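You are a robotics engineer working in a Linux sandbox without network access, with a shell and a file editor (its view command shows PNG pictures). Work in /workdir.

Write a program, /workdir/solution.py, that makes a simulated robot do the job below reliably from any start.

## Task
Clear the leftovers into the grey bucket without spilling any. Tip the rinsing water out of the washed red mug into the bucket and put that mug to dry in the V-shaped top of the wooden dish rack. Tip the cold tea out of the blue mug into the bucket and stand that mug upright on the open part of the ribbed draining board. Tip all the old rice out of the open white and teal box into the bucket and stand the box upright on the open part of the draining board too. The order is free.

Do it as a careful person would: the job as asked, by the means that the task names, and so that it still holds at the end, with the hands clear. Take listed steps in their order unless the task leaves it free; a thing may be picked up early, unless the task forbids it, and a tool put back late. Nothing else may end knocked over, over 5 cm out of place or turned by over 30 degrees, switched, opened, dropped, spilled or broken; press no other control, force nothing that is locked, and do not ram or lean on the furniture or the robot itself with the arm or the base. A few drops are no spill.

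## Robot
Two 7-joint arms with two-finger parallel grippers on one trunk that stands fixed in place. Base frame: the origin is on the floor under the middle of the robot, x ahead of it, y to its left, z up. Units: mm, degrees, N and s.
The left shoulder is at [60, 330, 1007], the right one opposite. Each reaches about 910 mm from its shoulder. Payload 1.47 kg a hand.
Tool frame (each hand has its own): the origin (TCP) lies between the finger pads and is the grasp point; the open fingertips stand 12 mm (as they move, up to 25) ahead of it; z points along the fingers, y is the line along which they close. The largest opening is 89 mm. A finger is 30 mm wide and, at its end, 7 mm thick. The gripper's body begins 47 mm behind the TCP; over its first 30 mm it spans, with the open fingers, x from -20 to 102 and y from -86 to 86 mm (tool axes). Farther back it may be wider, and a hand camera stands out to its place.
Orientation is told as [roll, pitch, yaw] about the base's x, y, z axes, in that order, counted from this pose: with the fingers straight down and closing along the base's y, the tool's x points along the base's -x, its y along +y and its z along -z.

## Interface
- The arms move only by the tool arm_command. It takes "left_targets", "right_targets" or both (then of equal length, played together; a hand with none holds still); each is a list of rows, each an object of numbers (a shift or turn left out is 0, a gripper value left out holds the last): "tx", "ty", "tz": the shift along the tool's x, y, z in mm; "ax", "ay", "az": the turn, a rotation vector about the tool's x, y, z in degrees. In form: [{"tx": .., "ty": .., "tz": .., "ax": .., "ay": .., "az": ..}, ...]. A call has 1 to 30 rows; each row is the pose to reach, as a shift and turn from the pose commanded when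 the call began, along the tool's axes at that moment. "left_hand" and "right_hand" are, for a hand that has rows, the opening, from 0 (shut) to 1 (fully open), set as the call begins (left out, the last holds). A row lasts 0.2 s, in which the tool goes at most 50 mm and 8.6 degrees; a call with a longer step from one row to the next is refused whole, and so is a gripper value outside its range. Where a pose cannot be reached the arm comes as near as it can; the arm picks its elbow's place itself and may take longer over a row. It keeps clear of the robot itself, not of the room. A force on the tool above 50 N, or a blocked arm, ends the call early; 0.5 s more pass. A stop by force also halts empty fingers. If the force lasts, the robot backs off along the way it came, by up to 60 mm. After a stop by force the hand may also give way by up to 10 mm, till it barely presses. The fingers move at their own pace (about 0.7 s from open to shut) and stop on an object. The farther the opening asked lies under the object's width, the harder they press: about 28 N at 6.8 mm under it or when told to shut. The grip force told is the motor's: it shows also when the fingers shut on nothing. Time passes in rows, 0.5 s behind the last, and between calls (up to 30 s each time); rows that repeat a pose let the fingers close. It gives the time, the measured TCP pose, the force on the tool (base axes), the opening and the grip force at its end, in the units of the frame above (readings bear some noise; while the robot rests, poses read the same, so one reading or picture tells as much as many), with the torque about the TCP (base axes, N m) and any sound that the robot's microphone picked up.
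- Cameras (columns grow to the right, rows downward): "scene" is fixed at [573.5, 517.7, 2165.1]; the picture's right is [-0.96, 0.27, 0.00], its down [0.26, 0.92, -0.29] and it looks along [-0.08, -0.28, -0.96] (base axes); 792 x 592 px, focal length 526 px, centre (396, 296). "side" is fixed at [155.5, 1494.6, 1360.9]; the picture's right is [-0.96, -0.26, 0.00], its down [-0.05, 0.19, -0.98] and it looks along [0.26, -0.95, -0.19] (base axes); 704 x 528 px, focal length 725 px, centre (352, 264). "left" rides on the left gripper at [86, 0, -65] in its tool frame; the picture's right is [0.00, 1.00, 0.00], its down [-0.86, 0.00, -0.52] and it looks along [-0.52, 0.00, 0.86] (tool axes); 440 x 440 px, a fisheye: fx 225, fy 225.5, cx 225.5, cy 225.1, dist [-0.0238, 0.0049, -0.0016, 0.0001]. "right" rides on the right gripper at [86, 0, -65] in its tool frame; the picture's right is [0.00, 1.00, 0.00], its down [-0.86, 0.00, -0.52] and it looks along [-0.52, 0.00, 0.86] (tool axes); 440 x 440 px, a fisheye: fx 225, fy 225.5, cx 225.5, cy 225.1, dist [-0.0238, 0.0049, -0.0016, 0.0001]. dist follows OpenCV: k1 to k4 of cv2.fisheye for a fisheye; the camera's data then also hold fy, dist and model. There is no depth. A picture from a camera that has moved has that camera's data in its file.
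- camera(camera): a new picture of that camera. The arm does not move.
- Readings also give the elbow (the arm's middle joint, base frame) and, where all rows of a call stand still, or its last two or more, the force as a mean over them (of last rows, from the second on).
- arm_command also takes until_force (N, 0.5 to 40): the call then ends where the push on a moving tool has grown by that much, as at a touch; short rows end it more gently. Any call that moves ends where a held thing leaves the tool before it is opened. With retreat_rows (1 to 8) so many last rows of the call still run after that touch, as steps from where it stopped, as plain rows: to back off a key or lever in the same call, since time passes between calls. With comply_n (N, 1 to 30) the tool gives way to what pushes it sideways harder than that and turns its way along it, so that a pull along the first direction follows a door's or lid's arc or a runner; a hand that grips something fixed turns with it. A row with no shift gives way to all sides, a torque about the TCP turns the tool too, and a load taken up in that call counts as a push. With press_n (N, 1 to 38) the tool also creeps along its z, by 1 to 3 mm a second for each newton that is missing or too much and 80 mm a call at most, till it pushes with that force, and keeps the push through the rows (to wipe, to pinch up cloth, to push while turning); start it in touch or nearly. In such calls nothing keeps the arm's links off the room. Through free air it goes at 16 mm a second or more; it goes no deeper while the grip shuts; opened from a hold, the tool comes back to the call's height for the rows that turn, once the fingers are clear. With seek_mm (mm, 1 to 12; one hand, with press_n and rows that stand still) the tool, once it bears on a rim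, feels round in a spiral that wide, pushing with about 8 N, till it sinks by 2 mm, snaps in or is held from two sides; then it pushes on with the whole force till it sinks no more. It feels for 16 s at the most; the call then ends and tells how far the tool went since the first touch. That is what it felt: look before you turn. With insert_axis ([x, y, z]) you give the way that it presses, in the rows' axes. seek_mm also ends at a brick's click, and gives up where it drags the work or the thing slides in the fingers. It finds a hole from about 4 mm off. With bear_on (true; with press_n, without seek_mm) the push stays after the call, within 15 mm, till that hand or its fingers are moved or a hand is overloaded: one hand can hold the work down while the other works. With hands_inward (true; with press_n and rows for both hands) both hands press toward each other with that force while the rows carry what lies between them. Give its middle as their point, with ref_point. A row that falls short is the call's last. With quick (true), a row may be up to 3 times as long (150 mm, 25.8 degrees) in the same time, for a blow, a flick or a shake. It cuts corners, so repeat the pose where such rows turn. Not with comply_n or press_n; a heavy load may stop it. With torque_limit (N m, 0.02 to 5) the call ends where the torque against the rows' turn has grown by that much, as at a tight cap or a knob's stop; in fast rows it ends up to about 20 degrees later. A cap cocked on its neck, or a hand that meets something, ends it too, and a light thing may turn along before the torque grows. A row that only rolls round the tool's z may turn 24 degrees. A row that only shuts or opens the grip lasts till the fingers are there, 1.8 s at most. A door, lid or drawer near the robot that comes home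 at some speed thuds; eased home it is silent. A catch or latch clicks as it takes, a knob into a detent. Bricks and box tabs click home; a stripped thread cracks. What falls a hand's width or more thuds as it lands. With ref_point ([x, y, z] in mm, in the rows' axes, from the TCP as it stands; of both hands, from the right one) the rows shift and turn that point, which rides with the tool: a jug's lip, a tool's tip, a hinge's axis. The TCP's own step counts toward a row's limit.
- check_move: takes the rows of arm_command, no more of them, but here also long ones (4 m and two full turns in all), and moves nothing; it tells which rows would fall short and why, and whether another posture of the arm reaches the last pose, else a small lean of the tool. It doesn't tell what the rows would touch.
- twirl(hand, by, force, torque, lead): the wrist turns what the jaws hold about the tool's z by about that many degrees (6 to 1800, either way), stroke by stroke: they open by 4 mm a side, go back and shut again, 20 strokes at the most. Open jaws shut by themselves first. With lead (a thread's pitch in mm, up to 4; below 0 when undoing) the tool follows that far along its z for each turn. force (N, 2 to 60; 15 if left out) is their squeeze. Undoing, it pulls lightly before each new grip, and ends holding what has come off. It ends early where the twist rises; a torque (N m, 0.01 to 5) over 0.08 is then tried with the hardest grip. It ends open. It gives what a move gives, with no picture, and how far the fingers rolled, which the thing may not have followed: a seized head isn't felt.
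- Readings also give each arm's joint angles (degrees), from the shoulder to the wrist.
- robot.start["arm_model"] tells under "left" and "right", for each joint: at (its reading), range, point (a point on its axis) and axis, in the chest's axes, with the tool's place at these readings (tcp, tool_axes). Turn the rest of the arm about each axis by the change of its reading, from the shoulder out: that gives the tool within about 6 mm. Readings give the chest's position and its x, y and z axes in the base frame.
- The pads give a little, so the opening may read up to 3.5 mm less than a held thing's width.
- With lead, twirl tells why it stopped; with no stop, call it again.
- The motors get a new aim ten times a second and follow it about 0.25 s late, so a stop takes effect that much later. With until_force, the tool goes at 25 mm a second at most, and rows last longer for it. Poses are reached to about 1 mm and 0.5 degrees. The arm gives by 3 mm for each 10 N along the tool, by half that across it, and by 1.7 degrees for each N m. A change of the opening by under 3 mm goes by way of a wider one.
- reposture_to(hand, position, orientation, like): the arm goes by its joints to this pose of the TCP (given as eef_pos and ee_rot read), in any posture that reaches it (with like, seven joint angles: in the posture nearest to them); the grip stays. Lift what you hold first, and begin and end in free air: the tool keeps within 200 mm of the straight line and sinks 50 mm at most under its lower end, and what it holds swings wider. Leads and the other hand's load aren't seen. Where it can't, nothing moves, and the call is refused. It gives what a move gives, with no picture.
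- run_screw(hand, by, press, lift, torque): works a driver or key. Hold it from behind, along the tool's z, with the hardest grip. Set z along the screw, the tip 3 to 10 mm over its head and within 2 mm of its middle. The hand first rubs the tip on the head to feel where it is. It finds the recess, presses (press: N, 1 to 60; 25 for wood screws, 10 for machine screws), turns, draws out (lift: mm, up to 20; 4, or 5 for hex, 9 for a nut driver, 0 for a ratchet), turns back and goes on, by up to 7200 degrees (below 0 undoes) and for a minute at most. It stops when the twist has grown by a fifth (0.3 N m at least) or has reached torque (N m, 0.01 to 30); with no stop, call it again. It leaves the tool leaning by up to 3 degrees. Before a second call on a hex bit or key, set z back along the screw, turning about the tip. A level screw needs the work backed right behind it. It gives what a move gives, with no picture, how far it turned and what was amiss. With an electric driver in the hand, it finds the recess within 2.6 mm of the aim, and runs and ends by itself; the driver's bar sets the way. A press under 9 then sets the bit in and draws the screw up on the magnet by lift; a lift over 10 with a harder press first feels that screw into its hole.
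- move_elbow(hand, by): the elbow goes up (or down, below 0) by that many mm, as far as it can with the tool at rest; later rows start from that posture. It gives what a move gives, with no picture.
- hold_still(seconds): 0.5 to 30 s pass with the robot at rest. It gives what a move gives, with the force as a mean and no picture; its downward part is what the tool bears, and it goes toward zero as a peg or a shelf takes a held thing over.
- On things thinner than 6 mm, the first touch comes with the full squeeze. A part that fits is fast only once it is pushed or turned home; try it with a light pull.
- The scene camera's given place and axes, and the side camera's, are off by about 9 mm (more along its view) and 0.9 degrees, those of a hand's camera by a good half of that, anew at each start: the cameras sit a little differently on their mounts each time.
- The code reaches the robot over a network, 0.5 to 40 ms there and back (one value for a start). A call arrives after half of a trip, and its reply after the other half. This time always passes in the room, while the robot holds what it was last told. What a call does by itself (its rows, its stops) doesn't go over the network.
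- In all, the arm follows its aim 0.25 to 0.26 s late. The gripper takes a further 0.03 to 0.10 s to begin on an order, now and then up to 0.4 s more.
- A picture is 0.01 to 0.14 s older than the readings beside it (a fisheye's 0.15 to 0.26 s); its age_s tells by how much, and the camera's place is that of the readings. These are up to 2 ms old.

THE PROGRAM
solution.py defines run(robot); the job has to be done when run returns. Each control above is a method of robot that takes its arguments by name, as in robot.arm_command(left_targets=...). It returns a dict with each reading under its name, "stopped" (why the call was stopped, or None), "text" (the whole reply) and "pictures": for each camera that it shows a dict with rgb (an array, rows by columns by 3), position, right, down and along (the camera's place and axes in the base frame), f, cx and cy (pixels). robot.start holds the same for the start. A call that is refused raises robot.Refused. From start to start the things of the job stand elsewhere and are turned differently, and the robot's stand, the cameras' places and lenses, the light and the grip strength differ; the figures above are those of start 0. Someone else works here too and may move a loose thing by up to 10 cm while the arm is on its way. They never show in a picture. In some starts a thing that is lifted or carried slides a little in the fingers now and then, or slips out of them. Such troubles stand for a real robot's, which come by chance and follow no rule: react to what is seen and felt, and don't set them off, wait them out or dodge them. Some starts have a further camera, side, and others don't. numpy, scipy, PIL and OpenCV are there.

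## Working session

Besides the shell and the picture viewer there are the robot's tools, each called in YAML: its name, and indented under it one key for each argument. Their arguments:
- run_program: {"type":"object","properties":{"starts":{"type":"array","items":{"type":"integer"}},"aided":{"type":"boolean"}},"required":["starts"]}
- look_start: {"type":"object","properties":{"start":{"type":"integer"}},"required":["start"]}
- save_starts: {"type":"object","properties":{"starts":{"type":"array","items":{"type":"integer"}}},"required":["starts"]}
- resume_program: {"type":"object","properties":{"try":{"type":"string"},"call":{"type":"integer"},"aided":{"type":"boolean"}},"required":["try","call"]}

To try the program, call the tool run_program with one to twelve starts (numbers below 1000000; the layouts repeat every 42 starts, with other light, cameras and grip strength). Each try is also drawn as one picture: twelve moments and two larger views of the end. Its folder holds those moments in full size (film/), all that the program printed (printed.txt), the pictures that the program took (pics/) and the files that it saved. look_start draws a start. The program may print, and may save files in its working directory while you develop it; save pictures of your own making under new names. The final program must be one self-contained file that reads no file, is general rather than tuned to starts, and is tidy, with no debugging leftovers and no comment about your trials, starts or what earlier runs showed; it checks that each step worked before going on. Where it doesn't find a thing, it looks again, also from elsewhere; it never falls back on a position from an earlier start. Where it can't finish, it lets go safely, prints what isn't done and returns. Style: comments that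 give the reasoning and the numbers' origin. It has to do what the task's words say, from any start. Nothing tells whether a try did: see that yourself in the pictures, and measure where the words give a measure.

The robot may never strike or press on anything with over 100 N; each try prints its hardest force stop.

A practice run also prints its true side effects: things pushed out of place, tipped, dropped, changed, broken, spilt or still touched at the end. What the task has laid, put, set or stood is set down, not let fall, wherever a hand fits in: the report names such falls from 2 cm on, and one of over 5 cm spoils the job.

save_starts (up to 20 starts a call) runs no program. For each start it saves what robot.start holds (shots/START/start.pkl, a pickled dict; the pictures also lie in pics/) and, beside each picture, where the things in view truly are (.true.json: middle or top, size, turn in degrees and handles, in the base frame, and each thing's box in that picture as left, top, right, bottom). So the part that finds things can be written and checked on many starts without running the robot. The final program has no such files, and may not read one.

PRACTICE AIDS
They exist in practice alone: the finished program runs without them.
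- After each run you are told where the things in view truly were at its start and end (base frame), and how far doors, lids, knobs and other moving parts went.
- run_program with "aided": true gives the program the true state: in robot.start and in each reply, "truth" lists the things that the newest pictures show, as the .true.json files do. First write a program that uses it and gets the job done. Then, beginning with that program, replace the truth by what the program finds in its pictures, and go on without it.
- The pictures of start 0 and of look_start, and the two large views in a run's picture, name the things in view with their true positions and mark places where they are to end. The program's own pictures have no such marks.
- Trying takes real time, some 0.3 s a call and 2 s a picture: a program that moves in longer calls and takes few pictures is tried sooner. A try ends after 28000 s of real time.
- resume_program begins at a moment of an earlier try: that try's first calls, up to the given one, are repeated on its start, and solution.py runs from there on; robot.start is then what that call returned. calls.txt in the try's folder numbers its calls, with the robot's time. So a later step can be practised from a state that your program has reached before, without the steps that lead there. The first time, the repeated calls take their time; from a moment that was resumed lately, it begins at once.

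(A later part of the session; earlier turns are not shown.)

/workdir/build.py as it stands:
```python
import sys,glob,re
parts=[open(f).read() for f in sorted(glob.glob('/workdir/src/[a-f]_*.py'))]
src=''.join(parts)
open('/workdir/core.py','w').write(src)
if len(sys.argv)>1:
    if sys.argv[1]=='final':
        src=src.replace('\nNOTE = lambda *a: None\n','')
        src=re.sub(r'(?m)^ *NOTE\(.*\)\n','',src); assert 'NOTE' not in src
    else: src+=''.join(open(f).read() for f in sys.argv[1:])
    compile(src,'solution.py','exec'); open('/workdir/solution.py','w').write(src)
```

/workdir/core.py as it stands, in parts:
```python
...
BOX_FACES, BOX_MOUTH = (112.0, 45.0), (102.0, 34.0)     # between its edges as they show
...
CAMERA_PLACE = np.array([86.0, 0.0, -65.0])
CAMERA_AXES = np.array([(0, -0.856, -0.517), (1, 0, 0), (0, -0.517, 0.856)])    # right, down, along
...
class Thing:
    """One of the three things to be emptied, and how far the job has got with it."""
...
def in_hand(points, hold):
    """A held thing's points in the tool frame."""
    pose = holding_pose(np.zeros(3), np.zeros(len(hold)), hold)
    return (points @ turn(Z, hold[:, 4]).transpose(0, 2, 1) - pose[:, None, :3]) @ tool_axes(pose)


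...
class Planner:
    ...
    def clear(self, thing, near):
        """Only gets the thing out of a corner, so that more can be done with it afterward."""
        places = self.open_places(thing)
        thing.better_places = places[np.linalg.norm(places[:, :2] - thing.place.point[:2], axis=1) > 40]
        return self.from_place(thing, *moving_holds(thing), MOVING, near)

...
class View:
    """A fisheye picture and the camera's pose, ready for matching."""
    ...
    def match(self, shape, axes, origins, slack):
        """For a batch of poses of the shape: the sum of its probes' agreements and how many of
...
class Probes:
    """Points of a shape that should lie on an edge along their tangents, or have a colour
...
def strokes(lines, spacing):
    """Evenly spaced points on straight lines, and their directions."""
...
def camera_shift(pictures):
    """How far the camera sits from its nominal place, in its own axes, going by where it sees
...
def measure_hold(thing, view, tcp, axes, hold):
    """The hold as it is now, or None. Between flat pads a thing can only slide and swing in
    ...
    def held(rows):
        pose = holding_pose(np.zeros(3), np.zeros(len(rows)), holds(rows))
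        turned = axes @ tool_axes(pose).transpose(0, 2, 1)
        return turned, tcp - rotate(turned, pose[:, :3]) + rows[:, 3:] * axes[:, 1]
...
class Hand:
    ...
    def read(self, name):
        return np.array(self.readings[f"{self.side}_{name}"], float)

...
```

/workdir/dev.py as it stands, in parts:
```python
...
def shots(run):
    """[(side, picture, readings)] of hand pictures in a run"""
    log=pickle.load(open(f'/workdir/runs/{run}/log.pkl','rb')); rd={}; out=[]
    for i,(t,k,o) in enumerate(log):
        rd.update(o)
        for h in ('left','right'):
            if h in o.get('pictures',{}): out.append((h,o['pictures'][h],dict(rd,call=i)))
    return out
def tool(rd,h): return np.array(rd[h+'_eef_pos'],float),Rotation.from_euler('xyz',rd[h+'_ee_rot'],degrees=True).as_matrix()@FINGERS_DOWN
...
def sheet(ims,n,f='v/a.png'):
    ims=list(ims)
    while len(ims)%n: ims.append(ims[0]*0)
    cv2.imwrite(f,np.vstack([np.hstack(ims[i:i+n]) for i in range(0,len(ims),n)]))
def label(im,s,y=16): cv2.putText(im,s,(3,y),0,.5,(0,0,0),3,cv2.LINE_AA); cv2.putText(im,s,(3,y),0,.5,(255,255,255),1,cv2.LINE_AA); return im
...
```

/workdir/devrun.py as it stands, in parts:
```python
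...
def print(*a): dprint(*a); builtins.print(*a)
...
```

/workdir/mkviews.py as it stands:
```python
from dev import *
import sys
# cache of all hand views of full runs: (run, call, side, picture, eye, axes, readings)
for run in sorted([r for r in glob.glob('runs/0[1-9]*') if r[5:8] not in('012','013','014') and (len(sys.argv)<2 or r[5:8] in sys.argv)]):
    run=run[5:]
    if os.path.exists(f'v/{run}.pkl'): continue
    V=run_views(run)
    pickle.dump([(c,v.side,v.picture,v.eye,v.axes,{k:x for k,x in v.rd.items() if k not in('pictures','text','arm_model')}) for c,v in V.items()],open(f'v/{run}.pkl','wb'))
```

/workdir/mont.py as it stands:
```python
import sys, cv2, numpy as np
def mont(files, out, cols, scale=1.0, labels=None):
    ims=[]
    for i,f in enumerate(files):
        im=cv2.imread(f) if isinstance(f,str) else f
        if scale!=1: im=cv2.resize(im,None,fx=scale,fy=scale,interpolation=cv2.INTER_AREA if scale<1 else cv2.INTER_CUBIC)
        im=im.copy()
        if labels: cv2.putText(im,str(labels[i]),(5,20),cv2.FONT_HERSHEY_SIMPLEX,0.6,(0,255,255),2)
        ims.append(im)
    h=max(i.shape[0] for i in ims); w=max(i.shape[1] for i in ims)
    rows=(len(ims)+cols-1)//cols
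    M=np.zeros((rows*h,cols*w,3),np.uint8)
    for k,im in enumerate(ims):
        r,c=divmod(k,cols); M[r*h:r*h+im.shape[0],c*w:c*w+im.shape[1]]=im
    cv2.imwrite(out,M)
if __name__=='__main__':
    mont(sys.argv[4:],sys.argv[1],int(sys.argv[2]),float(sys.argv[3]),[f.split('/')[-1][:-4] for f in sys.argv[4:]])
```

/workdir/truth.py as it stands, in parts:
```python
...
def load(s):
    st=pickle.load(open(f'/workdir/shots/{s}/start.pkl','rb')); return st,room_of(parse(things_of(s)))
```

```bash
cd /workdir && sed -n 150,519p src/c_plan.py
```

```text
                           mesh([20, 40], [0], [36], [BOX_HEIGHT - 32], [0, 180])])
    return holds, np.where(pinches(holds), 0.5, (wrap(2 * holds[:, 4]) / 200) ** 2)


def pinches(hold):
    return np.abs(hold[..., 1]) == 90


class Planner:
    """Plans for one arm, while the other one stands still. Plans made before a grasp need
    some margin, so that they can still be adapted once the thing is in the hand."""

    def __init__(self, arm, room, other_balls, least_margin, rng):
        self.arm, self.room, self.other = arm, room, other_balls
        self.least_margin, self.rng = least_margin, rng

    def gaps(self, q, load=None, skip=(), low=False):
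        """Least distance of arm, hand and load (points in the tool frame) from the room and
        the robot. With low, the load and the fingers may touch what they are set on, and the
        load may go straight up or down however near its neighbours stand."""
        centres, radii, tcp, tool = self.arm.balls(q)
        free = len(radii) - FINGER_BALLS if low else None
        if load is not None:
            centres = np.concatenate([centres, load @ tool.transpose(0, 2, 1) + tcp[:, None]], 1)
            radii = np.r_[radii, np.full(load.shape[1], -14.0 if low else 3.0)]

        def part(begin, end=None):
            return centres[:, begin:end], radii[begin:end]
        (moving, size), (high, high_size) = part(SHOULDER), part(SHOULDER, free)
        found = [(self.room.distance(moving, skip) - size).min(1),
                 (self.room.counter_distance(high) - high_size).min(1),
                 # The robot keeps clear of itself by leaving the path, so it gets a wider berth.
                 ball_gaps(*part(WRIST), *part(0, UPPER_ARM + 1)) - 15,
                 ball_gaps(*part(len(LINK_BALLS) + 1), *part(UPPER_ARM, WRIST)) - 15,
                 ball_gaps(moving, size, *self.other) - 35]
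        if "rack" in skip:
            # Inside the V there is never much room; 3 mm have to count as ample.
            found.append(12 * (self.room.rack_distance(high) - high_size).min(1) + LEAST_GAP)
        return np.min(found, 0)

    def rate(self, ways, pose, rounds, load=None, skip=(), low=False):
        """Moves every candidate to its pose and tells which of them are still sound."""
        q, miss, freedom = self.arm.solve(ways.q, pose, rounds)
        limit = np.minimum(q - self.arm.low, self.arm.high - q).min(1)
        gap = self.gaps(q, load, skip, low)
        # Near a joint's stop or a singular posture the arm swings its elbow unforeseeably.
        # The margin is full at 40 mm from the room and 24 degrees from the stops.
        margin = np.min([(gap - LEAST_GAP) / 36, (limit - 3) / 21, (freedom - 0.06) / 0.13], 0)
        ways.q, ways.margin = q, np.minimum(ways.margin, margin)
        return (margin > self.least_margin) & (miss < 3)

    def advance(self, ways, to, thing=None, skip=(), low=False):
        """Adds a straight leg to the candidates and drops those that cannot go it."""
        if not len(ways):
            return ways
        ways = ways[:]
        load = None if thing is None else in_hand(thing.points, ways.hold)
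        skip = (*skip, thing.name) if thing else skip
        start = ways.pose
        ways.path = np.concatenate([ways.path, to[:, None]], 1)
        steps = np.ceil(np.maximum(np.linalg.norm(to[:, :3] - start[:, :3], axis=1) / 35,
                                   leg_turn(start, to) / 14)).clip(1)
        alive = np.ones(len(ways), bool)
        for step in range(1, int(steps.max()) + 1):
            on = np.flatnonzero(alive & (steps >= step))
            if not len(on):
                break
            part = ways[on]
            pose = start[on] + (to[on] - start[on]) * (step / steps[on, None])
            alive[on] = self.rate(part, pose, 2, None if load is None else load[on], skip, low)
            ways.cost[on] += np.abs(part.q - ways.q[on]).max(1) / 2500
            ways.q[on], ways.margin[on] = part.q, part.margin
        return ways[alive]

    def bearing(self, points):
        reach = points - self.arm.shoulder
        return np.degrees(np.arctan2(reach[..., 1], reach[..., 0]))

    def hand_gaps(self, pose, skip=()):
        """A quick test of the hand alone, before any posture is sought."""
        centres = HAND_BALLS[:, :3] @ tool_axes(pose).transpose(0, 2, 1) + pose[:, None, :3]
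        return (self.room.distance(centres, skip) - HAND_BALLS[:, 3]).min(1)

    def postures(self, pose, hold, skip=()):
        """Candidates that begin at these poses, with the elbow up and to either side."""
        seeds = mesh([-60, -30, 0, 30, 60], [-120, 0, 120])
        index = np.repeat(np.flatnonzero(self.hand_gaps(pose, skip) > LEAST_GAP), len(seeds))
        swivel, wrist = np.tile(seeds, (len(index) // len(seeds), 1)).T
        ways = Candidates(np.zeros((len(index), 7)), pose[index], hold[index])
        if not len(ways):
            return ways
        pose, ones, sense = ways.pose, np.ones(len(index)), self.arm.axes[0, 2]
        bearing = self.bearing(backed_off(pose, 250)[:, :3])
        q = np.column_stack([sense * (bearing + swivel), 5 * ones, -sense * swivel, 95 * ones,
                             0 * ones, 75 - pose[:, 4], wrist])
        ways.q, miss, _ = self.arm.solve(q, pose, 14)
        ways.label = index
        ways = ways[miss < 3]
        # Seeds that have led to one posture count once.
        ways = ways[np.unique(np.column_stack([ways.label, np.round(ways.q[:, [0, 4, 6]] / 20)]),
                              axis=0, return_index=True)[1]]
        if len(ways):
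            ways = ways[self.rate(ways, ways.pose, 1, skip=skip)]
            ways.cost += 0.6 * (self.arm.droop(ways.q) > MOST_DROOP)
        ways.first = ways.q
        return ways

    def route(self, start, goal):
        """Postures that lead the empty hand from start to goal, or None. Two via postures are
        improved by trial, trading the way's length against coming within 50 mm of anything."""
        best = np.linspace(start, goal, 4)
        share = np.linspace(0, 1, 11)[1:, None]
        at_ends = self.gaps(best[[0, 3]])
        for spread in (0, 30, 25, 18, 10, 6):
            ways = np.tile(best, (100 if spread else 1, 1, 1))
            ways[1:, 1:3] += spread * self.rng.normal(size=(len(ways) - 1, 2, 7))
            ways[1:, 1:3] = np.clip(ways[1:, 1:3], self.arm.low + 10, self.arm.high - 10)
            ways[1:, 1:3, 3] = np.clip(ways[1:, 1:3, 3], 45, 160)
            legs = np.diff(ways, axis=1)
            passed = (ways[:, :3, None] + share * legs[:, :, None]).reshape(-1, 7)
            gap, droop = self.gaps(passed).reshape(-1, 3, 10), self.arm.droop(passed).reshape(-1, 3, 10)
            length = np.linalg.norm(legs * (1, 1, 1, 1, 0.6, 0.6, 0.4), axis=2)
            toll = (np.maximum(50 - gap, 0) ** 2 / 80 + 3 * (droop > MOST_DROOP)).mean(2)
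            cost = (length * (1 + toll)).sum(1) + 100 * np.maximum(12 - gap.min((1, 2)), 0)
            best, least = ways[cost.argmin()], gap[cost.argmin()].min()
            if spread == 0 and least > min(35, at_ends.min() - 2) and droop.max() < MOST_DROOP:
                return best[3:]
        return best[1:] if least > min(12, at_ends.min()) - 2 else None

    # The stages of a job. Each takes candidates as the stage before has left them.

    def take(self, thing, ways):
        """From the standoff along the fingers to the thing."""
        return self.advance(ways, backed_off(ways.pose, -STANDOFF), skip=(thing.name,)).best(2 * BEAM, each=4)

    def unseat(self, thing, ways):
        """A short lift that tries the grip: what slips now has not far to fall."""
        return self.advance(ways, raised(ways.pose, 50), thing, low=True)

    def lift(self, thing, ways):
        """Straight up to the carrying height."""
        pose = ways.pose
        pose[:, 2] = CARRY_Z + ways.hold[:, 3]
        return self.advance(ways, pose, thing, low=True).best(BEAM, each=3)

    def to_bucket(self, thing, ways):
        """Level to over the bucket, with the hand pointing about away from the shoulder."""
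        bucket = self.room.bucket.point
        ways, (veer,) = ways.branch(mesh([-50, -25, 0, 25, 50]))
        heading = ways.pose[:, 3] + wrap(self.bearing(bucket) + veer - ways.pose[:, 3])
        foot = bucket + Z * (CARRY_Z - COUNTER_Z) - level(heading) * 15
        return self.advance(ways, holding_pose(foot, heading, ways.hold), thing).best(BEAM, each=4)

    def tip(self, thing, ways):
        """A roll of the hand while it comes nearly level. The hand stays above the mouth and
        the lip is on its far side, so nothing runs over it. That takes a hand that leans,
        and the pads have to be on the wall, not on the rim or the flaps. The more it leans,
        the less it has to roll, and the less the weight swings the thing between the pads."""
        ways = ways[(ways.hold[:, 0] > 10) & (ways.hold[:, 3] < thing.highest_hold)]
        ways, (side, lean) = ways.branch(mesh([-1, 1], [72, 84]))
        ways.cost += (84 - lean) / 80
        grip = ways.hold[:, 0]
        lean = np.maximum(lean, thing.tilt + 1 - grip)
        roll = side * np.degrees(np.arccos(np.clip(
            (cosd(thing.tilt) - cosd(grip) * cosd(lean)) / (sind(grip) * sind(lean)), -1, 1)))
        return self.swing(thing, ways, lean, roll).best(BEAM // 2, each=3)

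    def right(self, thing, ways):
        """Back upright."""
        return self.swing(thing, ways, ways.hold[:, 0], ways.hold[:, 1])

    def swing(self, thing, ways, lean, roll):
        """Turns the hand in four legs. The mouth stays over the bucket's middle, a little to
        the side that the stream leaves, and nothing comes within 35 mm of the rim's height."""
        ways.aim = np.column_stack([lean, roll])
        for legs_left in (4, 3, 2, 1):
            if not len(ways):
                break
            pose = ways.pose
            pose[:, 4:] += (ways.aim - pose[:, 4:]) / legs_left
            axes = tool_axes(pose).transpose(0, 2, 1)
            foot, mouth = np.moveaxis(in_hand(np.array([0 * Z, thing.height * Z]), ways.hold) @ axes, 1, 0)
            lowest = np.minimum((in_hand(thing.points, ways.hold) @ axes)[..., 2].min(1),
                                ((HAND_BALLS[:, :3] @ axes)[..., 2] - HAND_BALLS[:, 3]).min(1))
            pose[:, :3] = self.room.bucket.point - mouth - 30 * (mouth - foot) / thing.height
            pose[:, 2] = BUCKET_RIM_Z + 35 - lowest
            ways = self.advance(ways, pose, thing)
        return ways

    def free_spots(self, thing, middle, half, step):
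        """Feet and headings with the thing inside a rectangle of the sink's frame and clear of
        all else, and costs for coming near the border or a neighbour."""
        spots = mesh(*(np.arange(-(h // step), h // step + 1) * step + m for m, h in zip(middle, half)),
                     [0], np.arange(-180, 180, 15))
        body = spots[:, None, :3] + thing.points @ turn(Z, spots[:, 3]).transpose(0, 2, 1)
        inside = (half - np.abs(body[:, thing.points[:, 2] == 0, :2] - middle)).min((1, 2))
        spots, body, inside = spots[inside > 4], body[inside > 4], inside[inside > 4]
        gap = self.room.distance(self.room.sink.outward(body), (thing.name,)).min(1)
        costs = np.maximum(22 - inside, 0) / 70 + np.maximum(45 - gap, 0) / 70
        spots, costs = spots[gap > 12], costs[gap > 12]
        return self.room.sink.outward(spots[:, :3]), spots[:, 3] + self.room.sink.yaw, costs

    def across(self, thing, ways):
        """Level to above ways.down, if need be after drawing back from the tap."""
        ways, (back,) = ways.branch(mesh([0, 70]))
        ways.cost += back / 700
        pose = ways.pose
        pose[:, :3] -= back[:, None] * level(self.room.sink.yaw)
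        ways = self.advance(ways, pose, thing)
        above = np.column_stack([ways.down[:, :2], ways.pose[:, 2], ways.down[:, 3:]])
        return self.advance(ways, above, thing)

    def to_spots(self, thing, ways, feet, yaws, costs):
        """Level to over one of the spots. Hands that point away from the shoulder reach best,
        so a spread of those is tried."""
        ways, (spot,) = ways.best(30, each=1).branch(mesh(np.arange(len(feet))))
        spot = spot.astype(int)
        heading = ways.pose[:, 3] + wrap(yaws[spot] - ways.hold[:, 4] - ways.pose[:, 3])
        ways.cost += costs[spot]
        ways.down = holding_pose(feet[spot], heading, ways.hold)
        rank = (np.abs(wrap(heading - self.bearing(feet[spot]))) / 200 - ways.merit
                + 0.3 * self.rng.random(len(spot)))
        ways = ways[np.argsort(rank)[:8 * BEAM]]
        if len(ways):
            ways = ways[np.minimum(self.hand_gaps(ways.down, (thing.name,)), self.hand_gaps(
                backed_off(ways.down, STANDOFF), (thing.name,))) > 2 * LEAST_GAP][:BEAM]
        return self.across(thing, ways)

    def to_board(self, thing, ways):
        """The first of two things goes to the far corner, to leave room for the second."""
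        feet, yaws, costs = self.free_spots(thing, BOARD_MIDDLE, BOARD_HALF, 16)
        if any(not (other.done or other.to_rack or other is thing) for other in self.room.things):
            costs += 0.5 - (self.room.sink.inward(feet)[:, :2] - BOARD_MIDDLE) @ (0.9, -0.4) / 130
        return self.to_spots(thing, ways, feet, yaws, costs)

    def to_rack(self, thing, ways):
        """The mug is laid along the V, handle up and mouth toward the robot."""
        rack = self.room.rack
        ways, (along, front) = ways.best(60, each=2).branch(mesh([-105, -75, -45, -15], [0, 90]))
        now, (short, height), ones = ways.pose, ways.hold[:, 2:4].T, np.ones(len(ways))
        seat = np.column_stack([along - (height - MUG_HEIGHT / 2), SEAT[0] * ones,
                                SEAT[1] + np.maximum(short, 7)])
        ways.down = np.column_stack([rack.outward(seat), now[:, 3] + wrap(rack.yaw - now[:, 3]),
                                     RACK_LEAN * ones, now[:, 5] + wrap(180 - now[:, 5])])
        ways.cost += np.maximum(-75 - along, 0) / 300
        # The mug is to pass the near wing's edge even if it should swing down on the way.
        ways.over = hinged(ways.down, ways.hold, 1)
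        ways.over[:, 2] = ways.down[:, 2] + 150
        # Up first, as that wing is higher than the bucket, and perhaps round the tap's front.
        up = now.copy()
        up[:, :2] += (ways.down[:, :2] - now[:, :2]) * 0.3 - level(rack.yaw)[:2] * front[:, None]
        up[:, 2] = ways.over[:, 2]
        up[:, 4] = (now[:, 4] + RACK_LEAN) / 2
        ways = self.advance(ways, up, thing)
        return self.advance(ways, ways.over, thing)

    def stand(self, thing, ways, skip=()):
        """Down, and back along the fingers."""
        ways = self.advance(ways, ways.down, thing, skip, low=True)
        return self.advance(ways, backed_off(ways.pose, STANDOFF), None, (*skip, thing.name), low=True)

    def lay(self, thing, ways):
        """Down into the V, on a way that leaves room to level a mug that has swung."""
        for share in (1, 0.5):
            ways = self.advance(ways, hinged(ways.down, ways.hold, share), thing, ("rack",), low=True)
        return self.stand(thing, ways, ("rack",))

    def hoist(self, thing, ways):
        """Stays just off the worktop, or rises over the neighbours."""
        ways, (high,) = ways.branch(mesh([0, 1]))
        ways.cost += 0.1 * high
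        ways.label = 2 * ways.label + high
        pose = ways.pose
        pose[:, 2] = np.where(high, CARRY_Z + ways.hold[:, 3], pose[:, 2])
        return self.advance(ways, pose, thing, low=True)

    def shift(self, thing, ways):
        """To one of the thing's better places, turning either way."""
        ways, (x, y, yaw, cost) = ways.best(40, each=2).branch(thing.better_places)
        ways.cost += cost
        heading = ways.pose[:, 3] + wrap(yaw - ways.hold[:, 4] - ways.pose[:, 3])
        ways.down = holding_pose(np.column_stack([x, y, np.full_like(x, COUNTER_Z)]), heading, ways.hold)
        ways, (extra,) = ways.branch(mesh([-360, 0, 360]))
        ways.down[:, 3] += extra
        ways = ways[np.abs(ways.down[:, 3] - ways.pose[:, 3]) < 230]
        return self.across(thing, ways)

    def play(self, thing, ways, stages):
        """The candidates that get through the stages, and where each stage ends in their paths."""
        ends = [0]
        for stage in stages:
            if len(ways):
                ways = getattr(self, stage)(thing, ways)
            ends.append(ways.path.shape[1] - 1)
        return ways, ends

    def choose(self, thing, ways, stages):
        """The best plan that gets through the stages, or None."""
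        ways, ends = self.play(thing, ways, stages)
        if not len(ways):
            return None
        best = ways.best()
        return Plan(best.first[0], best.hold[0], best.merit[0],
                    {stage: best.path[0, a:b + 1] for stage, a, b in zip(stages, ends, ends[1:])})

    def standoffs(self, thing, feet, yaws, holds, costs):
        """Candidates that are about to take the thing in these holds."""
        grasp = holding_pose(feet, wrap(yaws - holds[:, 4]), holds)
        ways = self.postures(backed_off(grasp, STANDOFF), holds, (thing.name,))
        ways.cost += costs[ways.label]
        return ways

    def from_place(self, thing, holds, costs, stages, near):
        """A plan for the thing where it stands, if possible from a posture like near."""
        ways = self.standoffs(thing, thing.place.point, thing.place.yaw, holds, costs)
        ways.cost += np.minimum(np.abs(ways.q - near).max(1), 60) / 400
        return self.choose(thing, ways, stages)

    def direct(self, thing, near):
        """All that is left to do with the thing, in one hold."""
        return self.from_place(thing, *pouring_holds(thing), thing.stages, near)

    def regrasp(self, thing, near):
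        """Sets the thing down turned and shifted, so that it can then be done in one hold."""
        feet, yaws, costs = self.free_spots(thing, *thing.home, 40)
        holds, _ = pouring_holds(thing)
        holds = holds[wrap(2 * holds[:, 4]) == 0]
        spot, hold = mesh(np.arange(len(feet)), np.arange(len(holds))).astype(int).T
        veer = np.abs(wrap(yaws[spot] - holds[hold, 4] - self.bearing(feet[spot])))
        way = np.linalg.norm(feet[spot] - thing.place.point, axis=1)
        costs = costs[spot] + way / 1000
        # Where it stands now will not do, however well the spot beside it seems to.
        unchanged = (way < 30) & (np.abs(wrap(yaws[spot] - thing.place.yaw)) < 20)
        keep = np.argsort(costs + veer / 100 + 0.4 * self.rng.random(len(spot)) + 10 * unchanged)[:250]
        spot = spot[keep]
        ways = self.standoffs(thing, feet[spot], yaws[spot], holds[hold[keep]], costs[keep])
        ways = self.play(thing, ways, thing.stages)[0].best(20, each=1)
        spot = spot[ways.label]
        thing.better_places = np.column_stack([feet[spot, :2], yaws[spot], 1 - ways.merit])
        return self.from_place(thing, *moving_holds(thing), MOVING, near) if len(ways) else None

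    def open_places(self, thing):
        """Places with much room round them, toward the front, where the walls and the tap are far."""
        feet, yaws, costs = self.free_spots(thing, *thing.home, 30)
        costs += np.linalg.norm(self.room.sink.inward(feet)[:, :2] - thing.home[0] + (30, 0), axis=1) / 200
        keep = np.argsort(costs + 0.3 * self.rng.random(len(costs)))[:50]
        return np.column_stack([feet[keep, :2], yaws[keep], costs[keep]])

    def clear(self, thing, near):
        """Only gets the thing out of a corner, so that more can be done with it afterward."""
        places = self.open_places(thing)
        thing.better_places = places[np.linalg.norm(places[:, :2] - thing.place.point[:2], axis=1) > 40]
        return self.from_place(thing, *moving_holds(thing), MOVING, near)

    def viewpoint(self, target, near, avoid):
        """A posture in which the camera has the target a little above the picture's middle,
        and is not where it has looked from before (avoid); None if there is none. A slanting
        view shows the walls as well as the mouth, and a folded arm cannot move on freely."""
        headings = self.bearing(target) + np.arange(-60, 61, 20)
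        heading, lean, distance = mesh(headings, [25, 45, 65], [260, 340]).T
        pose = np.column_stack([np.zeros((len(lean), 3)), heading, lean, 0 * lean])
        axes = tool_axes(pose)
        eye = target - distance[:, None] * (axes @ (-sind(15), 0, cosd(15)))
        pose[:, :3] = eye - axes @ CAMERA_PLACE
        ways = self.postures(pose, np.zeros((len(pose), 5)))
        ways.cost += (np.abs(ways.q - near).max(1) / 300 + np.maximum(ways.q[:, 3] - 130, 0) / 30
                      + np.maximum(45 - lean[ways.label], 0) / 60)
        for place in avoid:
            ways.cost += np.maximum(1.5 - np.linalg.norm(eye[ways.label] - place, axis=1) / 120, 0)
        return ways.best().q[0] if len(ways) else None
```

```bash
cd /workdir && python3 - <<'E'
from dev import *
L=pickle.load(open('runs/022_start63005/log.pkl','rb'))
for i in list(range(169,180))+list(range(217,236)):
    n,a,o=L[i]
    if n=='camera': continue
    rows=a.get('left_targets',[])
    print(i,n[:4],len(rows),a.get('left_hand'),o['left_eef_pos'],o['left_ee_rot'],o['left_force'],o['left_grip_width'],(o['stopped'] or '')[:20])
ims=[label(np.asarray(L[i][2]['pictures']['left']['rgb'])[:,:,::-1].copy(),str(i)) for i in (174,179,197,216,219,235)]
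sheet(ims,3)
E
```

```text
169 arm_ 3 None [465.9, 477.3, 1031.4] [-0.4, 77.9, -132.9] [0.9, 0.2, 0.2] 88.9 
170 arm_ 20 None [528.3, 544.8, 1012.3] [0.8, 78.1, -132.1] [0.1, 0.1, -0.1] 88.9 
171 arm_ 5 0.0 [528.3, 544.7, 1012.5] [1.1, 78.1, -131.8] [0.4, 1.1, -1.1] 46.7 
172 arm_ 6 None [529.4, 544.0, 1061.3] [1.2, 78.0, -131.7] [0.1, 0.1, -1.2] 46.7 
173 hold 0 None [529.4, 544.0, 1061.0] [1.1, 78.0, -131.8] [-0.6, -0.4, -2.0] 46.7 
175 arm_ 14 None [538.0, 555.8, 1064.8] [179.1, 63.5, 46.3] [-1.2, -0.4, -1.4] 46.7 stopped in row 11 (l
176 arm_ 5 1.0 [537.7, 555.4, 1065.9] [178.7, 63.2, 45.9] [0.4, -1.3, 0.4] 88.8 
177 arm_ 5 1.0 [537.7, 555.4, 1065.9] [178.7, 63.2, 45.9] [-0.6, 1.1, -0.2] 88.8 
178 hold 0 None [537.7, 555.4, 1065.9] [178.7, 63.2, 45.9] [0.8, 0.7, -0.7] 88.8 
217 arm_ 13 None [519.0, -53.0, 1146.6] [1.8, 78.0, -178.4] [-0.4, 0.1, 0.0] 46.6 
218 hold 0 None [518.9, -52.8, 1146.6] [1.7, 78.0, -178.4] [-0.5, 0.6, -0.2] 46.6 
220 arm_ 13 None [561.6, 180.4, 1144.1] [-0.4, 78.2, -170.6] [-0.7, 0.3, -0.2] 46.6 
221 arm_ 11 None [555.6, 241.3, 1140.3] [-73.2, 51.5, 113.5] [-0.1, 0.4, -0.5] 46.6 
222 arm_ 11 None [559.8, 276.0, 1110.8] [-80.6, 15.0, 102.4] [0.4, -0.5, -0.1] 46.6 
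223 arm_ 11 None [569.0, 275.0, 1109.3] [-81.9, -22.1, 96.9] [-0.2, -0.1, -0.7] 46.6 
224 arm_ 11 None [579.5, 235.9, 1124.9] [-77.8, -59.4, 89.4] [0.7, -0.2, -1.2] 46.6 
225 arm_ 11 None [569.6, 273.8, 1109.6] [-82.1, -22.3, 96.9] [-0.5, -0.2, -0.5] 46.6 
226 arm_ 11 None [559.6, 276.8, 1110.9] [-80.4, 14.7, 102.2] [-0.1, 0.2, -1.0] 46.6 
227 arm_ 11 None [556.1, 241.9, 1139.4] [-73.3, 51.7, 113.3] [-0.3, 0.6, -0.5] 46.6 
228 arm_ 11 None [545.0, 178.3, 1150.0] [0.3, 78.1, -169.8] [0.3, 0.8, -1.5] 46.6 
229 arm_ 21 None [575.4, 599.2, 1151.8] [-1.8, 78.2, -134.3] [0.4, -0.1, -0.4] 46.6 
230 arm_ 6 None [575.1, 599.4, 1060.5] [-0.7, 77.8, -133.2] [0.4, -0.6, -0.3] 46.6 
231 arm_ 14 None [584.5, 608.6, 1065.2] [178.8, 63.4, 46.4] [0.4, -0.2, -0.1] 46.6 stopped in row 11 (l
232 arm_ 5 1.0 [584.9, 608.1, 1063.8] [179.2, 64.0, 46.4] [-0.8, 0.5, -0.3] 88.7 
233 arm_ 5 1.0 [584.8, 608.1, 1063.8] [179.2, 64.0, 46.4] [0.3, 0.1, -0.4] 88.7 
234 hold 0 None [584.8, 608.1, 1063.8] [179.2, 64.0, 46.4] [-0.2, 1.0, -0.4] 88.7 
```

View /workdir/v/a.png

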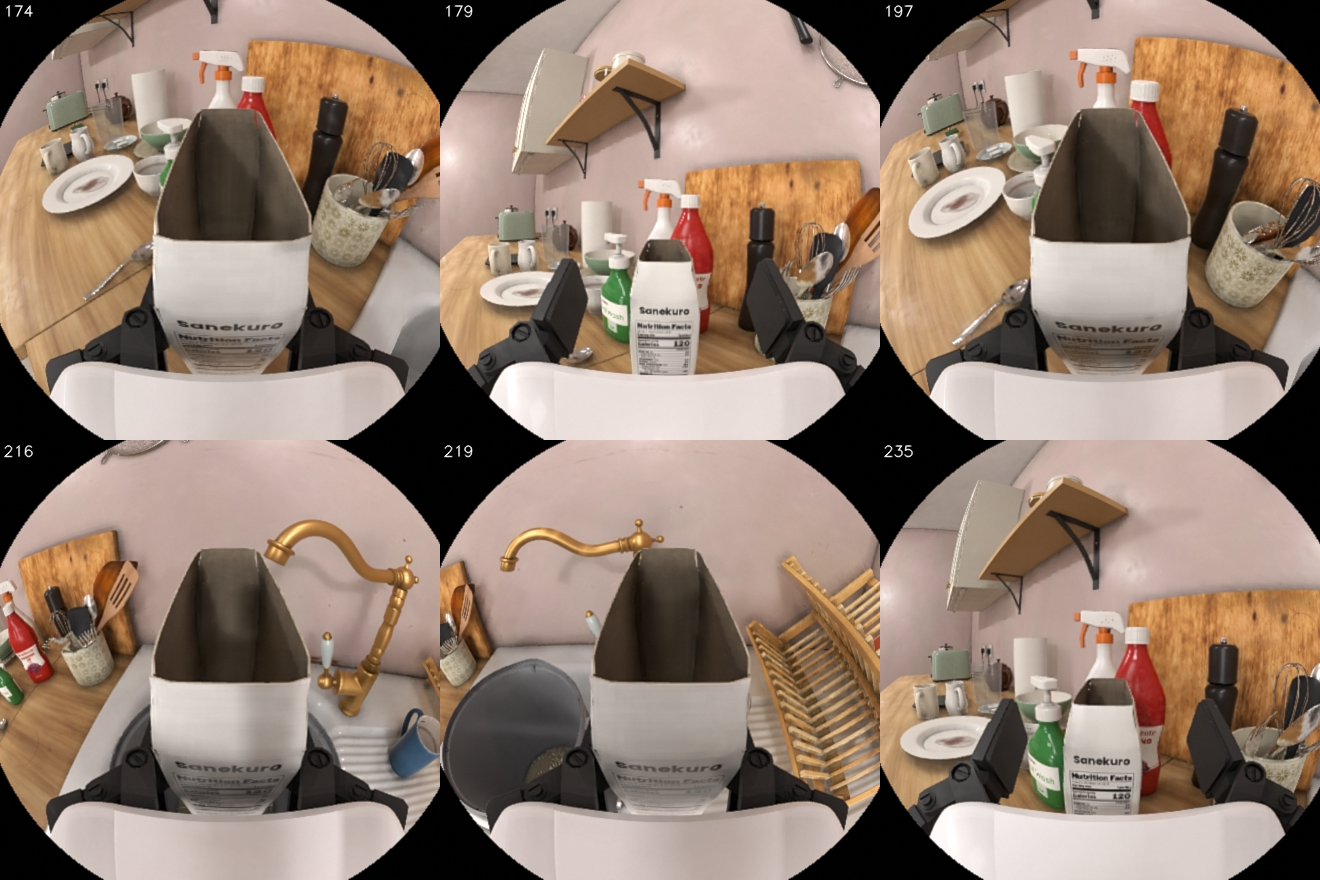

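```bash
cd /workdir && cat x2.py hb.py; sed -n 100,150p src/c_plan.py; grep -n "BOX_" src/b_shapes.py src/a_head.py; sed -n '/^class Thing/,/^class Room/p' src/b_shapes.py
```

```text
from hb import *
import core,sys
notes=[]; core.NOTE=lambda *a: notes.append(a)
kind=sys.argv[1]
for w in sys.argv[2:]:
  core.W[:]=eval(w+','); bad=[]; E=[]; big_=[]
  for v in held_views([r for r in FULL if r[:3] not in('010',)]):
    if v.thing.is_mug!=(kind=='mug'): continue
    x=v.t; core.measure_hold(v.thing,v,v.tcp,v.ax,v.hold); _,h,sc,s0,s1=notes[-1]
    c,top=in_hand(np.array([(19,0,47.5),(19,0,48.5)] if kind=='mug' else [(0,0,85),(0,0,86.)]),h[None])[0]@v.ax.T+v.tcp; e=(c-x['centre'])@v.ax; tilt=np.degrees(np.arccos(min((top-c)[2],1)))
    tag=f"{v.run[1:3]}-{v.run[9:]}c{v.call} l{v.hold[0]:.0f} {(h-v.hold)[[0,2,3]].round().astype(int)} {sc:.2f}/{s0:.2f}/{s1:.2f} t{tilt:.0f}/{x['tilt']}"
    if np.abs(e[[0,2]]).max()>6.5 or abs(tilt-x['tilt'])>5 or sc<.25: bad.append(tag+f' e{e.round()}')
    else:
        E.append((sc,np.abs(e[[0,2]]).max(),abs(tilt-x['tilt'])))
        if s1>s0+.02: big_.append(f'{s1-s0:.2f}({np.abs(h-v.hold).max():.0f})')
  print(w,len(E),np.mean(E,0).round(2).tolist(),np.min(E,0)[0].round(2),len(bad),*bad[:8],'\n far better:',*big_,sep='  ',flush=True)
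from dev import *
def held_views(runs=None):
    for run in runs or FULL:
        for c,v in cached(run,lambda c,h,e,a,rd: rd[h+'_grip_force']>5).items():
            tcp,ax=tool(v.rd,v.side); T=[x for x in v.rd['truth'] if x['name'] in('mug','fragrant rice box') and np.linalg.norm(np.array(x['centre'])-tcp)<170]
            if not T: continue
            x=T[0]; w=View(v.picture,v.eye,v.axes,of="load"); w.tcp,w.ax,w.t,w.run,w.call,w.side,w.rd=tcp,ax,x,run,c,v.side,v.rd
            log=[l for l in open(f'runs/{run}/dev.txt') if ' plan ' in l and int(l.split()[0])<c][-1]; w.hold=np.array(log[log.index('[')+1:log.index(']')].split(),float)
            w.thing=Thing('x',v.side,'red' if v.side=='right' else 'blue',x['name']=='mug')
            if w.hold[1]==0: yield w
if __name__=='__main__':
  import core,sys
  notes=[]; core.NOTE=lambda *a: notes.append(a); R={}; np.set_printoptions(precision=2)
  for v in held_views(sys.argv[1:] or None):
    x=v.t; t=v.thing; st,room=load(start_of(v.run)%42); core.measure_hold(t,v,v.tcp,v.ax,v.hold); _,h,sc=notes[-1]
    c,top=in_hand(np.array([(19,0,47.5),(19,0,48.5)] if t.is_mug else [(0,0,85),(0,0,86.)]),h[None])[0]@v.ax.T+v.tcp; e=(c-x['centre'])@v.ax; tilt=np.degrees(np.arccos(min((top-c)[2],1)))
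    if np.abs(e).max()>6 or abs(tilt-x['tilt'])>5 or sc<.3: print(v.run[4:],v.call,x['name'][-3:],h-v.hold,f'{sc:.2f} err',e,f'tilt {tilt:.0f} vs',x['tilt']); continue
    R.setdefault((x['name'][-3:],v.side,int(x['tilt']+15)//40),[]).append((sc,*e,tilt-x['tilt']))
    if t.is_mug and v.side=='right' and v.tcp[1]<-250 and x['tilt']>45: k='rack'; f=core.rack_below(v.without(in_hand(t.points*(1.1,1.1,1),h[None])[0]@v.ax.T+v.tcp),Place(*room.rack.outward((0,33,0))[:2],room.rack.yaw)); R.setdefault(k,[]).append((notes[-1][2],notes[-1][1][0]+33,notes[-1][1][1]))
    elif np.linalg.norm((v.tcp-room.bucket.point)[:2])<70 and x['tilt']<20: f=core.find_bucket([v.without(in_hand(t.points*(1.1,1.1,1),h[None])[0]@v.ax.T+v.tcp)],room.bucket.point+(30,-40,0),110); n=notes[-1]; R.setdefault('bucket'+x['name'][-3:],[]).append((n[2],*(n[1].point-room.bucket.point)[:2]))
  for k,r in R.items(): print(k,len(r),'mean',np.mean(r,0),'min',np.min(r,0)[0].round(2),'maxabs',np.abs(r).max(0)[1:])
    back, up = hold[..., 3:4], hold[..., 2:3] + 27
    pose = pose.copy()
    pose[..., :3] += (level(pose[..., 3]) * (back * (1 - cosd(sag)) + up * sind(sag))
                      + Z * (back * sind(sag) - up * (1 - cosd(sag))))
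    return pose


def carried_along(path, old, new):
    """Waypoints that were planned for something at one place, for it at another."""
    headings = path[:, 3] + wrap(new.yaw - old.yaw)
    return np.column_stack([new.outward(old.inward(path[:, :3])), headings, path[:, 4:]])


def leg_turn(start, end):
    """An upper bound of the angle through which the tool turns on a leg."""
    heading, lean, roll = np.moveaxis(end[..., 3:] - start[..., 3:], -1, 0)
    return np.hypot(np.abs(heading) + np.abs(roll), lean)


def ball_gaps(a, radii_a, b, radii_b):
    """The least gap between two sets of balls, for each candidate."""
    square = (a * a).sum(-1)[..., None] + (b * b).sum(-1)[..., None, :] - 2 * a @ np.swapaxes(b, -1, -2)
    return (np.sqrt(np.abs(square)) - radii_a[:, None] - radii_b).min((1, 2))


def pouring_holds(thing):
    """Holds that leave the mouth free, and their costs. The gripper's body begins 47 mm
    behind the TCP, which limits how deep a thing can be taken at each lean. A mug's handle
    has to pass between the fingers; for the rack it points at the hand, so that it ends on
    top, and the fingers stay short of the axis, so that the mug meets the V before they do."""
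    if not thing.is_mug:
        holds = np.array([(lean, 0, 30, height, twist) for lean, height in ((62, 133), (70, 122), (78, 108))
                          for twist in (0, 180)], float)
        return holds, (holds[:, 3] - 108) / 100
    twists = np.arange(140, 221, 10)
    if not thing.to_rack:
        twists = np.r_[twists[::2], np.arange(-45, 46, 15)]
    holds = mesh([46], [0], [7 if thing.to_rack else 4], [MUG_HEIGHT - 19], twists)
    return holds, (wrap(2 * holds[:, 4]) / 170) ** 2


def moving_holds(thing):
    """Holds from above, which need little room but would be in the way of a stream. A mug
    with no room for a finger on one side is pinched by its wall on another."""
    if thing.is_mug:
        twists = np.r_[np.arange(-40, 41, 20), np.arange(140, 221, 20)]
        by_wall = mesh([0], [-90, 90], [MUG_RADIUS - 2], [MUG_HEIGHT - 20], np.arange(-120, 121, 30))
        holds = np.vstack([mesh([0, 20, 36], [0], [0], [MUG_HEIGHT - 22], twists), by_wall])
    else:
        holds = np.vstack([mesh([0, 10], [0], [-24, 0, 24], [BOX_HEIGHT - 34], [0, 180]),
                           mesh([20, 40], [0], [36], [BOX_HEIGHT - 32], [0, 180])])
src/b_shapes.py:31:BOX_POINTS = mesh([-0.5, 0, 0.5], [-0.5, 0.5], np.linspace(0, 1, 5)) * (BOX_LENGTH, BOX_WIDTH, BOX_HEIGHT)
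src/b_shapes.py:52:        return MUG_HEIGHT if self.is_mug else BOX_HEIGHT
src/b_shapes.py:56:        return 2 * MUG_RADIUS if self.is_mug else BOX_WIDTH
src/b_shapes.py:60:        return MUG_WEIGHT if self.is_mug else BOX_WEIGHT
src/b_shapes.py:64:        return MUG_POINTS if self.is_mug else BOX_POINTS
src/b_shapes.py:75:        return MUG_HEIGHT - 2 if self.is_mug else BOX_HEIGHT - 16
src/b_shapes.py:80:        return (2 * np.abs(points[..., :2]) < BOX_MOUTH_NEAR).all(-1)
src/b_shapes.py:142:            return block_distance(p, (-BOX_LENGTH / 2, -BOX_WIDTH / 2, 0),
src/b_shapes.py:143:                                  (BOX_LENGTH / 2, BOX_WIDTH / 2, BOX_HEIGHT))
src/a_head.py:21:BOX_LENGTH, BOX_WIDTH, BOX_HEIGHT = 115.0, 48.0, 170.0
src/a_head.py:22:BOX_FACES, BOX_MOUTH = (112.0, 45.0), (102.0, 34.0)     # between its edges as they show
src/a_head.py:23:BOX_MOUTH_NEAR = (109.0, 33.5)     # from near, the thin end flaps show too
src/a_head.py:32:MUG_WEIGHT, BOX_WEIGHT = 2.95, 0.5
class Thing:
    """One of the three things to be emptied, and how far the job has got with it."""
    name: str
    hand: str
    colour: str
    is_mug: bool
    to_rack: bool = False
    place: Place = None
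    emptied: bool = False
    done: bool = False
    tries: int = 0
    moves: int = 0
    better_places: np.ndarray = None

    @property
    def height(self):
        return MUG_HEIGHT if self.is_mug else BOX_HEIGHT

    @property
    def width(self):
        return 2 * MUG_RADIUS if self.is_mug else BOX_WIDTH

    @property
    def weight(self):
        return MUG_WEIGHT if self.is_mug else BOX_WEIGHT

    @property
    def points(self):
        return MUG_POINTS if self.is_mug else BOX_POINTS

    @property
    def tilt(self):
        """Liquid is out once the wall slopes; rice needs its 35 degrees of repose on top of
        the 10 by which the box narrows. TILT_TO_SPARE comes on top of both."""
        return (99.0 if self.is_mug else 132.0) + TILT_TO_SPARE

    @property
    def highest_hold(self):
        """Above this the pads have less than half their face on the upright wall."""
        return MUG_HEIGHT - 2 if self.is_mug else BOX_HEIGHT - 16

    def in_mouth(self, points):
        if self.is_mug:
            return np.hypot(points[..., 0], points[..., 1]) < MUG_RADIUS - 4
        return (2 * np.abs(points[..., :2]) < BOX_MOUTH_NEAR).all(-1)

    @property
    def home(self):
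        """Middle and half size of the free surface on which the thing is expected."""
        return (BOARD_MIDDLE, BOARD_HALF) if self.to_rack else (WORKTOP_MIDDLE, WORKTOP_HALF)

    @property
    def stages(self):
        """A mug for the rack is always turned over above the bucket, as it may still drip."""
        if self.to_rack:
            return "take", "unseat", "lift", "to_bucket", "tip", "to_rack", "lay"
        pouring = () if self.emptied else ("to_bucket", "tip", "right")
        return "take", "unseat", "lift", *pouring, "to_board", "stand"


def block_distance(p, low, high):
    """Like the distances below, it is negative inside."""
    out = np.maximum(np.asarray(low, float) - p, p - np.asarray(high, float))
    return np.linalg.norm(np.maximum(out, 0), axis=-1) + np.minimum(out.max(-1), 0)


def corner_distance(a, b):
    """From where two shapes overlap, given the distances from each."""
    return np.hypot(np.maximum(a, 0), np.maximum(b, 0)) + np.minimum(np.maximum(a, b), 0)


def post_distance(p, x, y, radius, top):
    return corner_distance(np.hypot(p[..., 0] - x, p[..., 1] - y) - radius, p[..., 2] - top)


def rod_distance(p, a, b):
    a, along = np.asarray(a, float), np.subtract(b, a)
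    share = np.clip((p - a) @ along / (along @ along), 0, 1)
    return np.linalg.norm(p - a - share[..., None] * along, axis=-1)


class Room:
```

```bash
cd /workdir && cat > z2.py <<'E'
# cache all in-hand views: v/held.pkl
from dev import *
import re
D=[]
for path in sorted(glob.glob('runs/01[1-9]*')+glob.glob('runs/02*')):
    run=path[5:]
    if not os.path.exists(path+'/dev.txt') or not os.path.exists(path+'/log.pkl'): continue
    S={rd['call']:(h,p,rd) for h,p,rd in shots(run)[2:]}; L=open(path+'/dev.txt').read().split('\n')
    try: sh={h:camera_shift([p for k,p,rd in list(S.values())[:8] if k==h]) for h in ('left','right')}
    except Exception as e: print(run,e); continue
    for l in L:
        m=re.match(r'(\d+) t\d+ plan (\w+) \w+ \[([^\]]*)\]',l)
        if m: name=m[2]; hold=np.array(m[3].split(),float); first=hold
        m=re.match(r'(\d+) t\d+ stage (\w+)',l)
        if m: stage=m[2]
        m=re.match(r'(\d+) t\d+ hold ',l)
        if m and int(m[1]) in S:
            h,p,rd=S[int(m[1])]; tcp,ax=tool(rd,h); A=ax@CAMERA_AXES
            T=[x for x in rd.get('truth',[]) if x['name'] in('mug','fragrant rice box') and np.linalg.norm(np.array(x['centre'])-tcp)<170]
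            p=dict(p,rgb=cv2.imencode('.png',np.asarray(p['rgb']))[1])
            D.append(dict(run=run,call=int(m[1]),name=name,hold=first,stage=stage,p=p,eye=tcp+ax@CAMERA_PLACE+A@sh[h],A=A,tcp=tcp,ax=ax,t=T[0] if T else None,side=h))
pickle.dump(D,open('v/held.pkl','wb')); print(len(D),sum(d['name']=='rice' for d in D),sum(d['t'] is not None for d in D))
E
time python3 z2.py; ls -la v/held.pkl
```

```text
1229 393 750
-rw-r--r-- 1 agent agent 333026203 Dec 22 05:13 v/held.pkl
real	1m38.645s
user	1m33.375s
sys	0m5.020s
```

```bash
cd /workdir && python3 - <<'E'
import pickle
D=pickle.load(open('v/held.pkl','rb'))
pickle.dump([d for d in D if d['name']=='rice'],open('v/held_box.pkl','wb')); pickle.dump([d for d in D if d['name']!='rice'],open('v/held_mug.pkl','wb'))
E
rm v/held.pkl; cat > z3.py <<'E'
# in-hand bench: z3.py box|mug STEP VARIANT...
from dev import *
import core,sys
kind,step=sys.argv[1],int(sys.argv[2]); D=pickle.load(open(f'v/held_{kind}.pkl','rb'))[::step]
rec=[]; old_fit=core.fit
def spy(*a,**k): r=old_fit(*a,**k); rec.append(r); return r
core.fit=spy; notes=[]; core.NOTE=lambda *a: notes.append(a)
base=core.inside_shape
def variant(w):
    def shape(thing):
        s=base(thing)
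        if thing.is_mug or w is None: return s
        wo,wi=w
        c=np.array([(x,y) for x in(-1,1) for y in(-1,1)])*np.array(BOX_FACES)/2
        P,T=strokes([((*p,30),(*p,135)) for p in c],7)
        if wo: s.append(Probes(P,T,normals=np.sign(P*X),weight=wo))
        P,T=strokes([((*p,20),(*p,135)) for p in c-np.sign(c)],7)
        if wi: s.append(Probes(P,T,weight=wi,inside=thing))
        return s
    return shape
for w in sys.argv[3:]:
  core.inside_shape=variant(eval(w)); M={}; bad=[]
  for d in D:
    if d['hold'][1]: continue
    v=View(dict(d['p'],rgb=cv2.imdecode(d['p']['rgb'],1)),d['eye'],d['A'],of='load'); t=Thing('x',d['side'],d['name'],kind=='mug')
    rec.clear(); core.measure_hold(t,v,d['tcp'],d['ax'],d['hold']); _,h,sc,s0,s1=notes[-1]
    rows,scores=map(np.concatenate,zip(*rec)); far=np.abs(rows[:,2]-h[0])>22; rival=scores[far].max() if far.any() else 0
    tag=f"{d['run'][1:3]}-{d['run'][9:]}c{d['call']} {d['stage']} l{d['hold'][0]:.0f} {(h-d['hold'])[[0,2,3]].round().astype(int)} {sc:.2f}/{rival:.2f}"; x=d['t']
    if x:
        c,top=in_hand(np.array([(19,0,47.5),(19,0,48.5)] if kind=='mug' else [(0,0,85),(0,0,86.)]),h[None])[0]@d['ax'].T+d['tcp']; e=(c-x['centre'])@d['ax']; tilt=np.degrees(np.arccos(min((top-c)[2],1)))
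        if np.abs(e[[0,2]]).max()>7.5 or abs(tilt-x['tilt'])>6 or sc<.25: bad.append(tag+f" e{e.round()} t{tilt:.0f}/{x['tilt']}"); continue
        err=np.abs(e[[0,2]]).max(),abs(tilt-x['tilt'])
    else:
        err=np.nan,np.nan
        if abs(h[0]-d['hold'][0])>15 and d['stage']!='to_rack': bad.append('?'+tag); continue
    M.setdefault(int(d['hold'][0]),[]).append((sc,sc-rival,*err,abs(h[0]-d['hold'][0])))
  print(w,'bad',len(bad),*bad[:8],sep='\n   ')
  for k,r in sorted(M.items()): r=np.array(r); print(f'  lean {k} n{len(r)} score {r[:,0].mean():.2f} min {r[:,0].min():.2f} lead {r[:,1].mean():.2f} min {r[:,1].min():.2f} err {np.nanmean(r[:,2]):.1f} {np.nanmean(r[:,3]):.1f} maxswing {r[:,4].max():.0f}',flush=True)
E
python3 build.py devrun.py; (time python3 z3.py box 2 None > o1.txt 2>/dev/null) 2>&1 | grep real & python3 z3.py box 2 "(2,1.2)" > o2.txt 2>/dev/null; wait; cat o1.txt o2.txt
```

```text
real	6m25.453s
Still running in the background as job /tmp/bash_jobs.1000/6a25c1374f55 (pid 27489).
```

```bash
cd /workdir && cat o1.txt o2.txt
```

```text
None
   bad
   2
   15-14c524 shift l10 [ 3 -5  6] 0.46/0.00 e[-9. -0. -1.] t65/68
   21-58c165 unseat l70 [ 4  5 30] 0.54/0.00 e[-3. -1.  8.] t4/5
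  lean 0 n3 score 0.41 min 0.37 lead 0.41 min 0.37 err 4.3 0.4 maxswing 7
  lean 10 n12 score 0.45 min 0.41 lead 0.32 min 0.04 err 3.2 0.7 maxswing 2
  lean 20 n6 score 0.50 min 0.48 lead 0.50 min 0.48 err 1.7 0.5 maxswing 1
  lean 40 n4 score 0.51 min 0.49 lead 0.51 min 0.49 err 3.3 0.5 maxswing 1
  lean 62 n83 score 0.53 min 0.42 lead 0.53 min 0.42 err 2.1 1.1 maxswing 3
  lean 70 n59 score 0.53 min 0.45 lead 0.49 min 0.06 err 3.5 0.8 maxswing 9
  lean 78 n28 score 0.55 min 0.42 lead 0.32 min -0.10 err 3.1 0.5 maxswing 2
(2,1.2)
   bad
   0
  lean 0 n3 score 0.33 min 0.31 lead 0.16 min 0.06 err 1.2 1.4 maxswing 4
  lean 10 n13 score 0.36 min 0.32 lead 0.21 min 0.02 err 2.2 1.0 maxswing 2
  lean 20 n6 score 0.40 min 0.39 lead 0.40 min 0.39 err 1.7 0.5 maxswing 1
  lean 40 n4 score 0.43 min 0.42 lead 0.43 min 0.42 err 3.2 0.4 maxswing 1
  lean 62 n83 score 0.45 min 0.36 lead 0.45 min 0.36 err 1.9 1.2 maxswing 6
  lean 70 n60 score 0.44 min 0.38 lead 0.43 min 0.10 err 3.1 0.9 maxswing 9
  lean 78 n28 score 0.44 min 0.33 lead 0.25 min -0.10 err 2.3 0.6 maxswing 3
```

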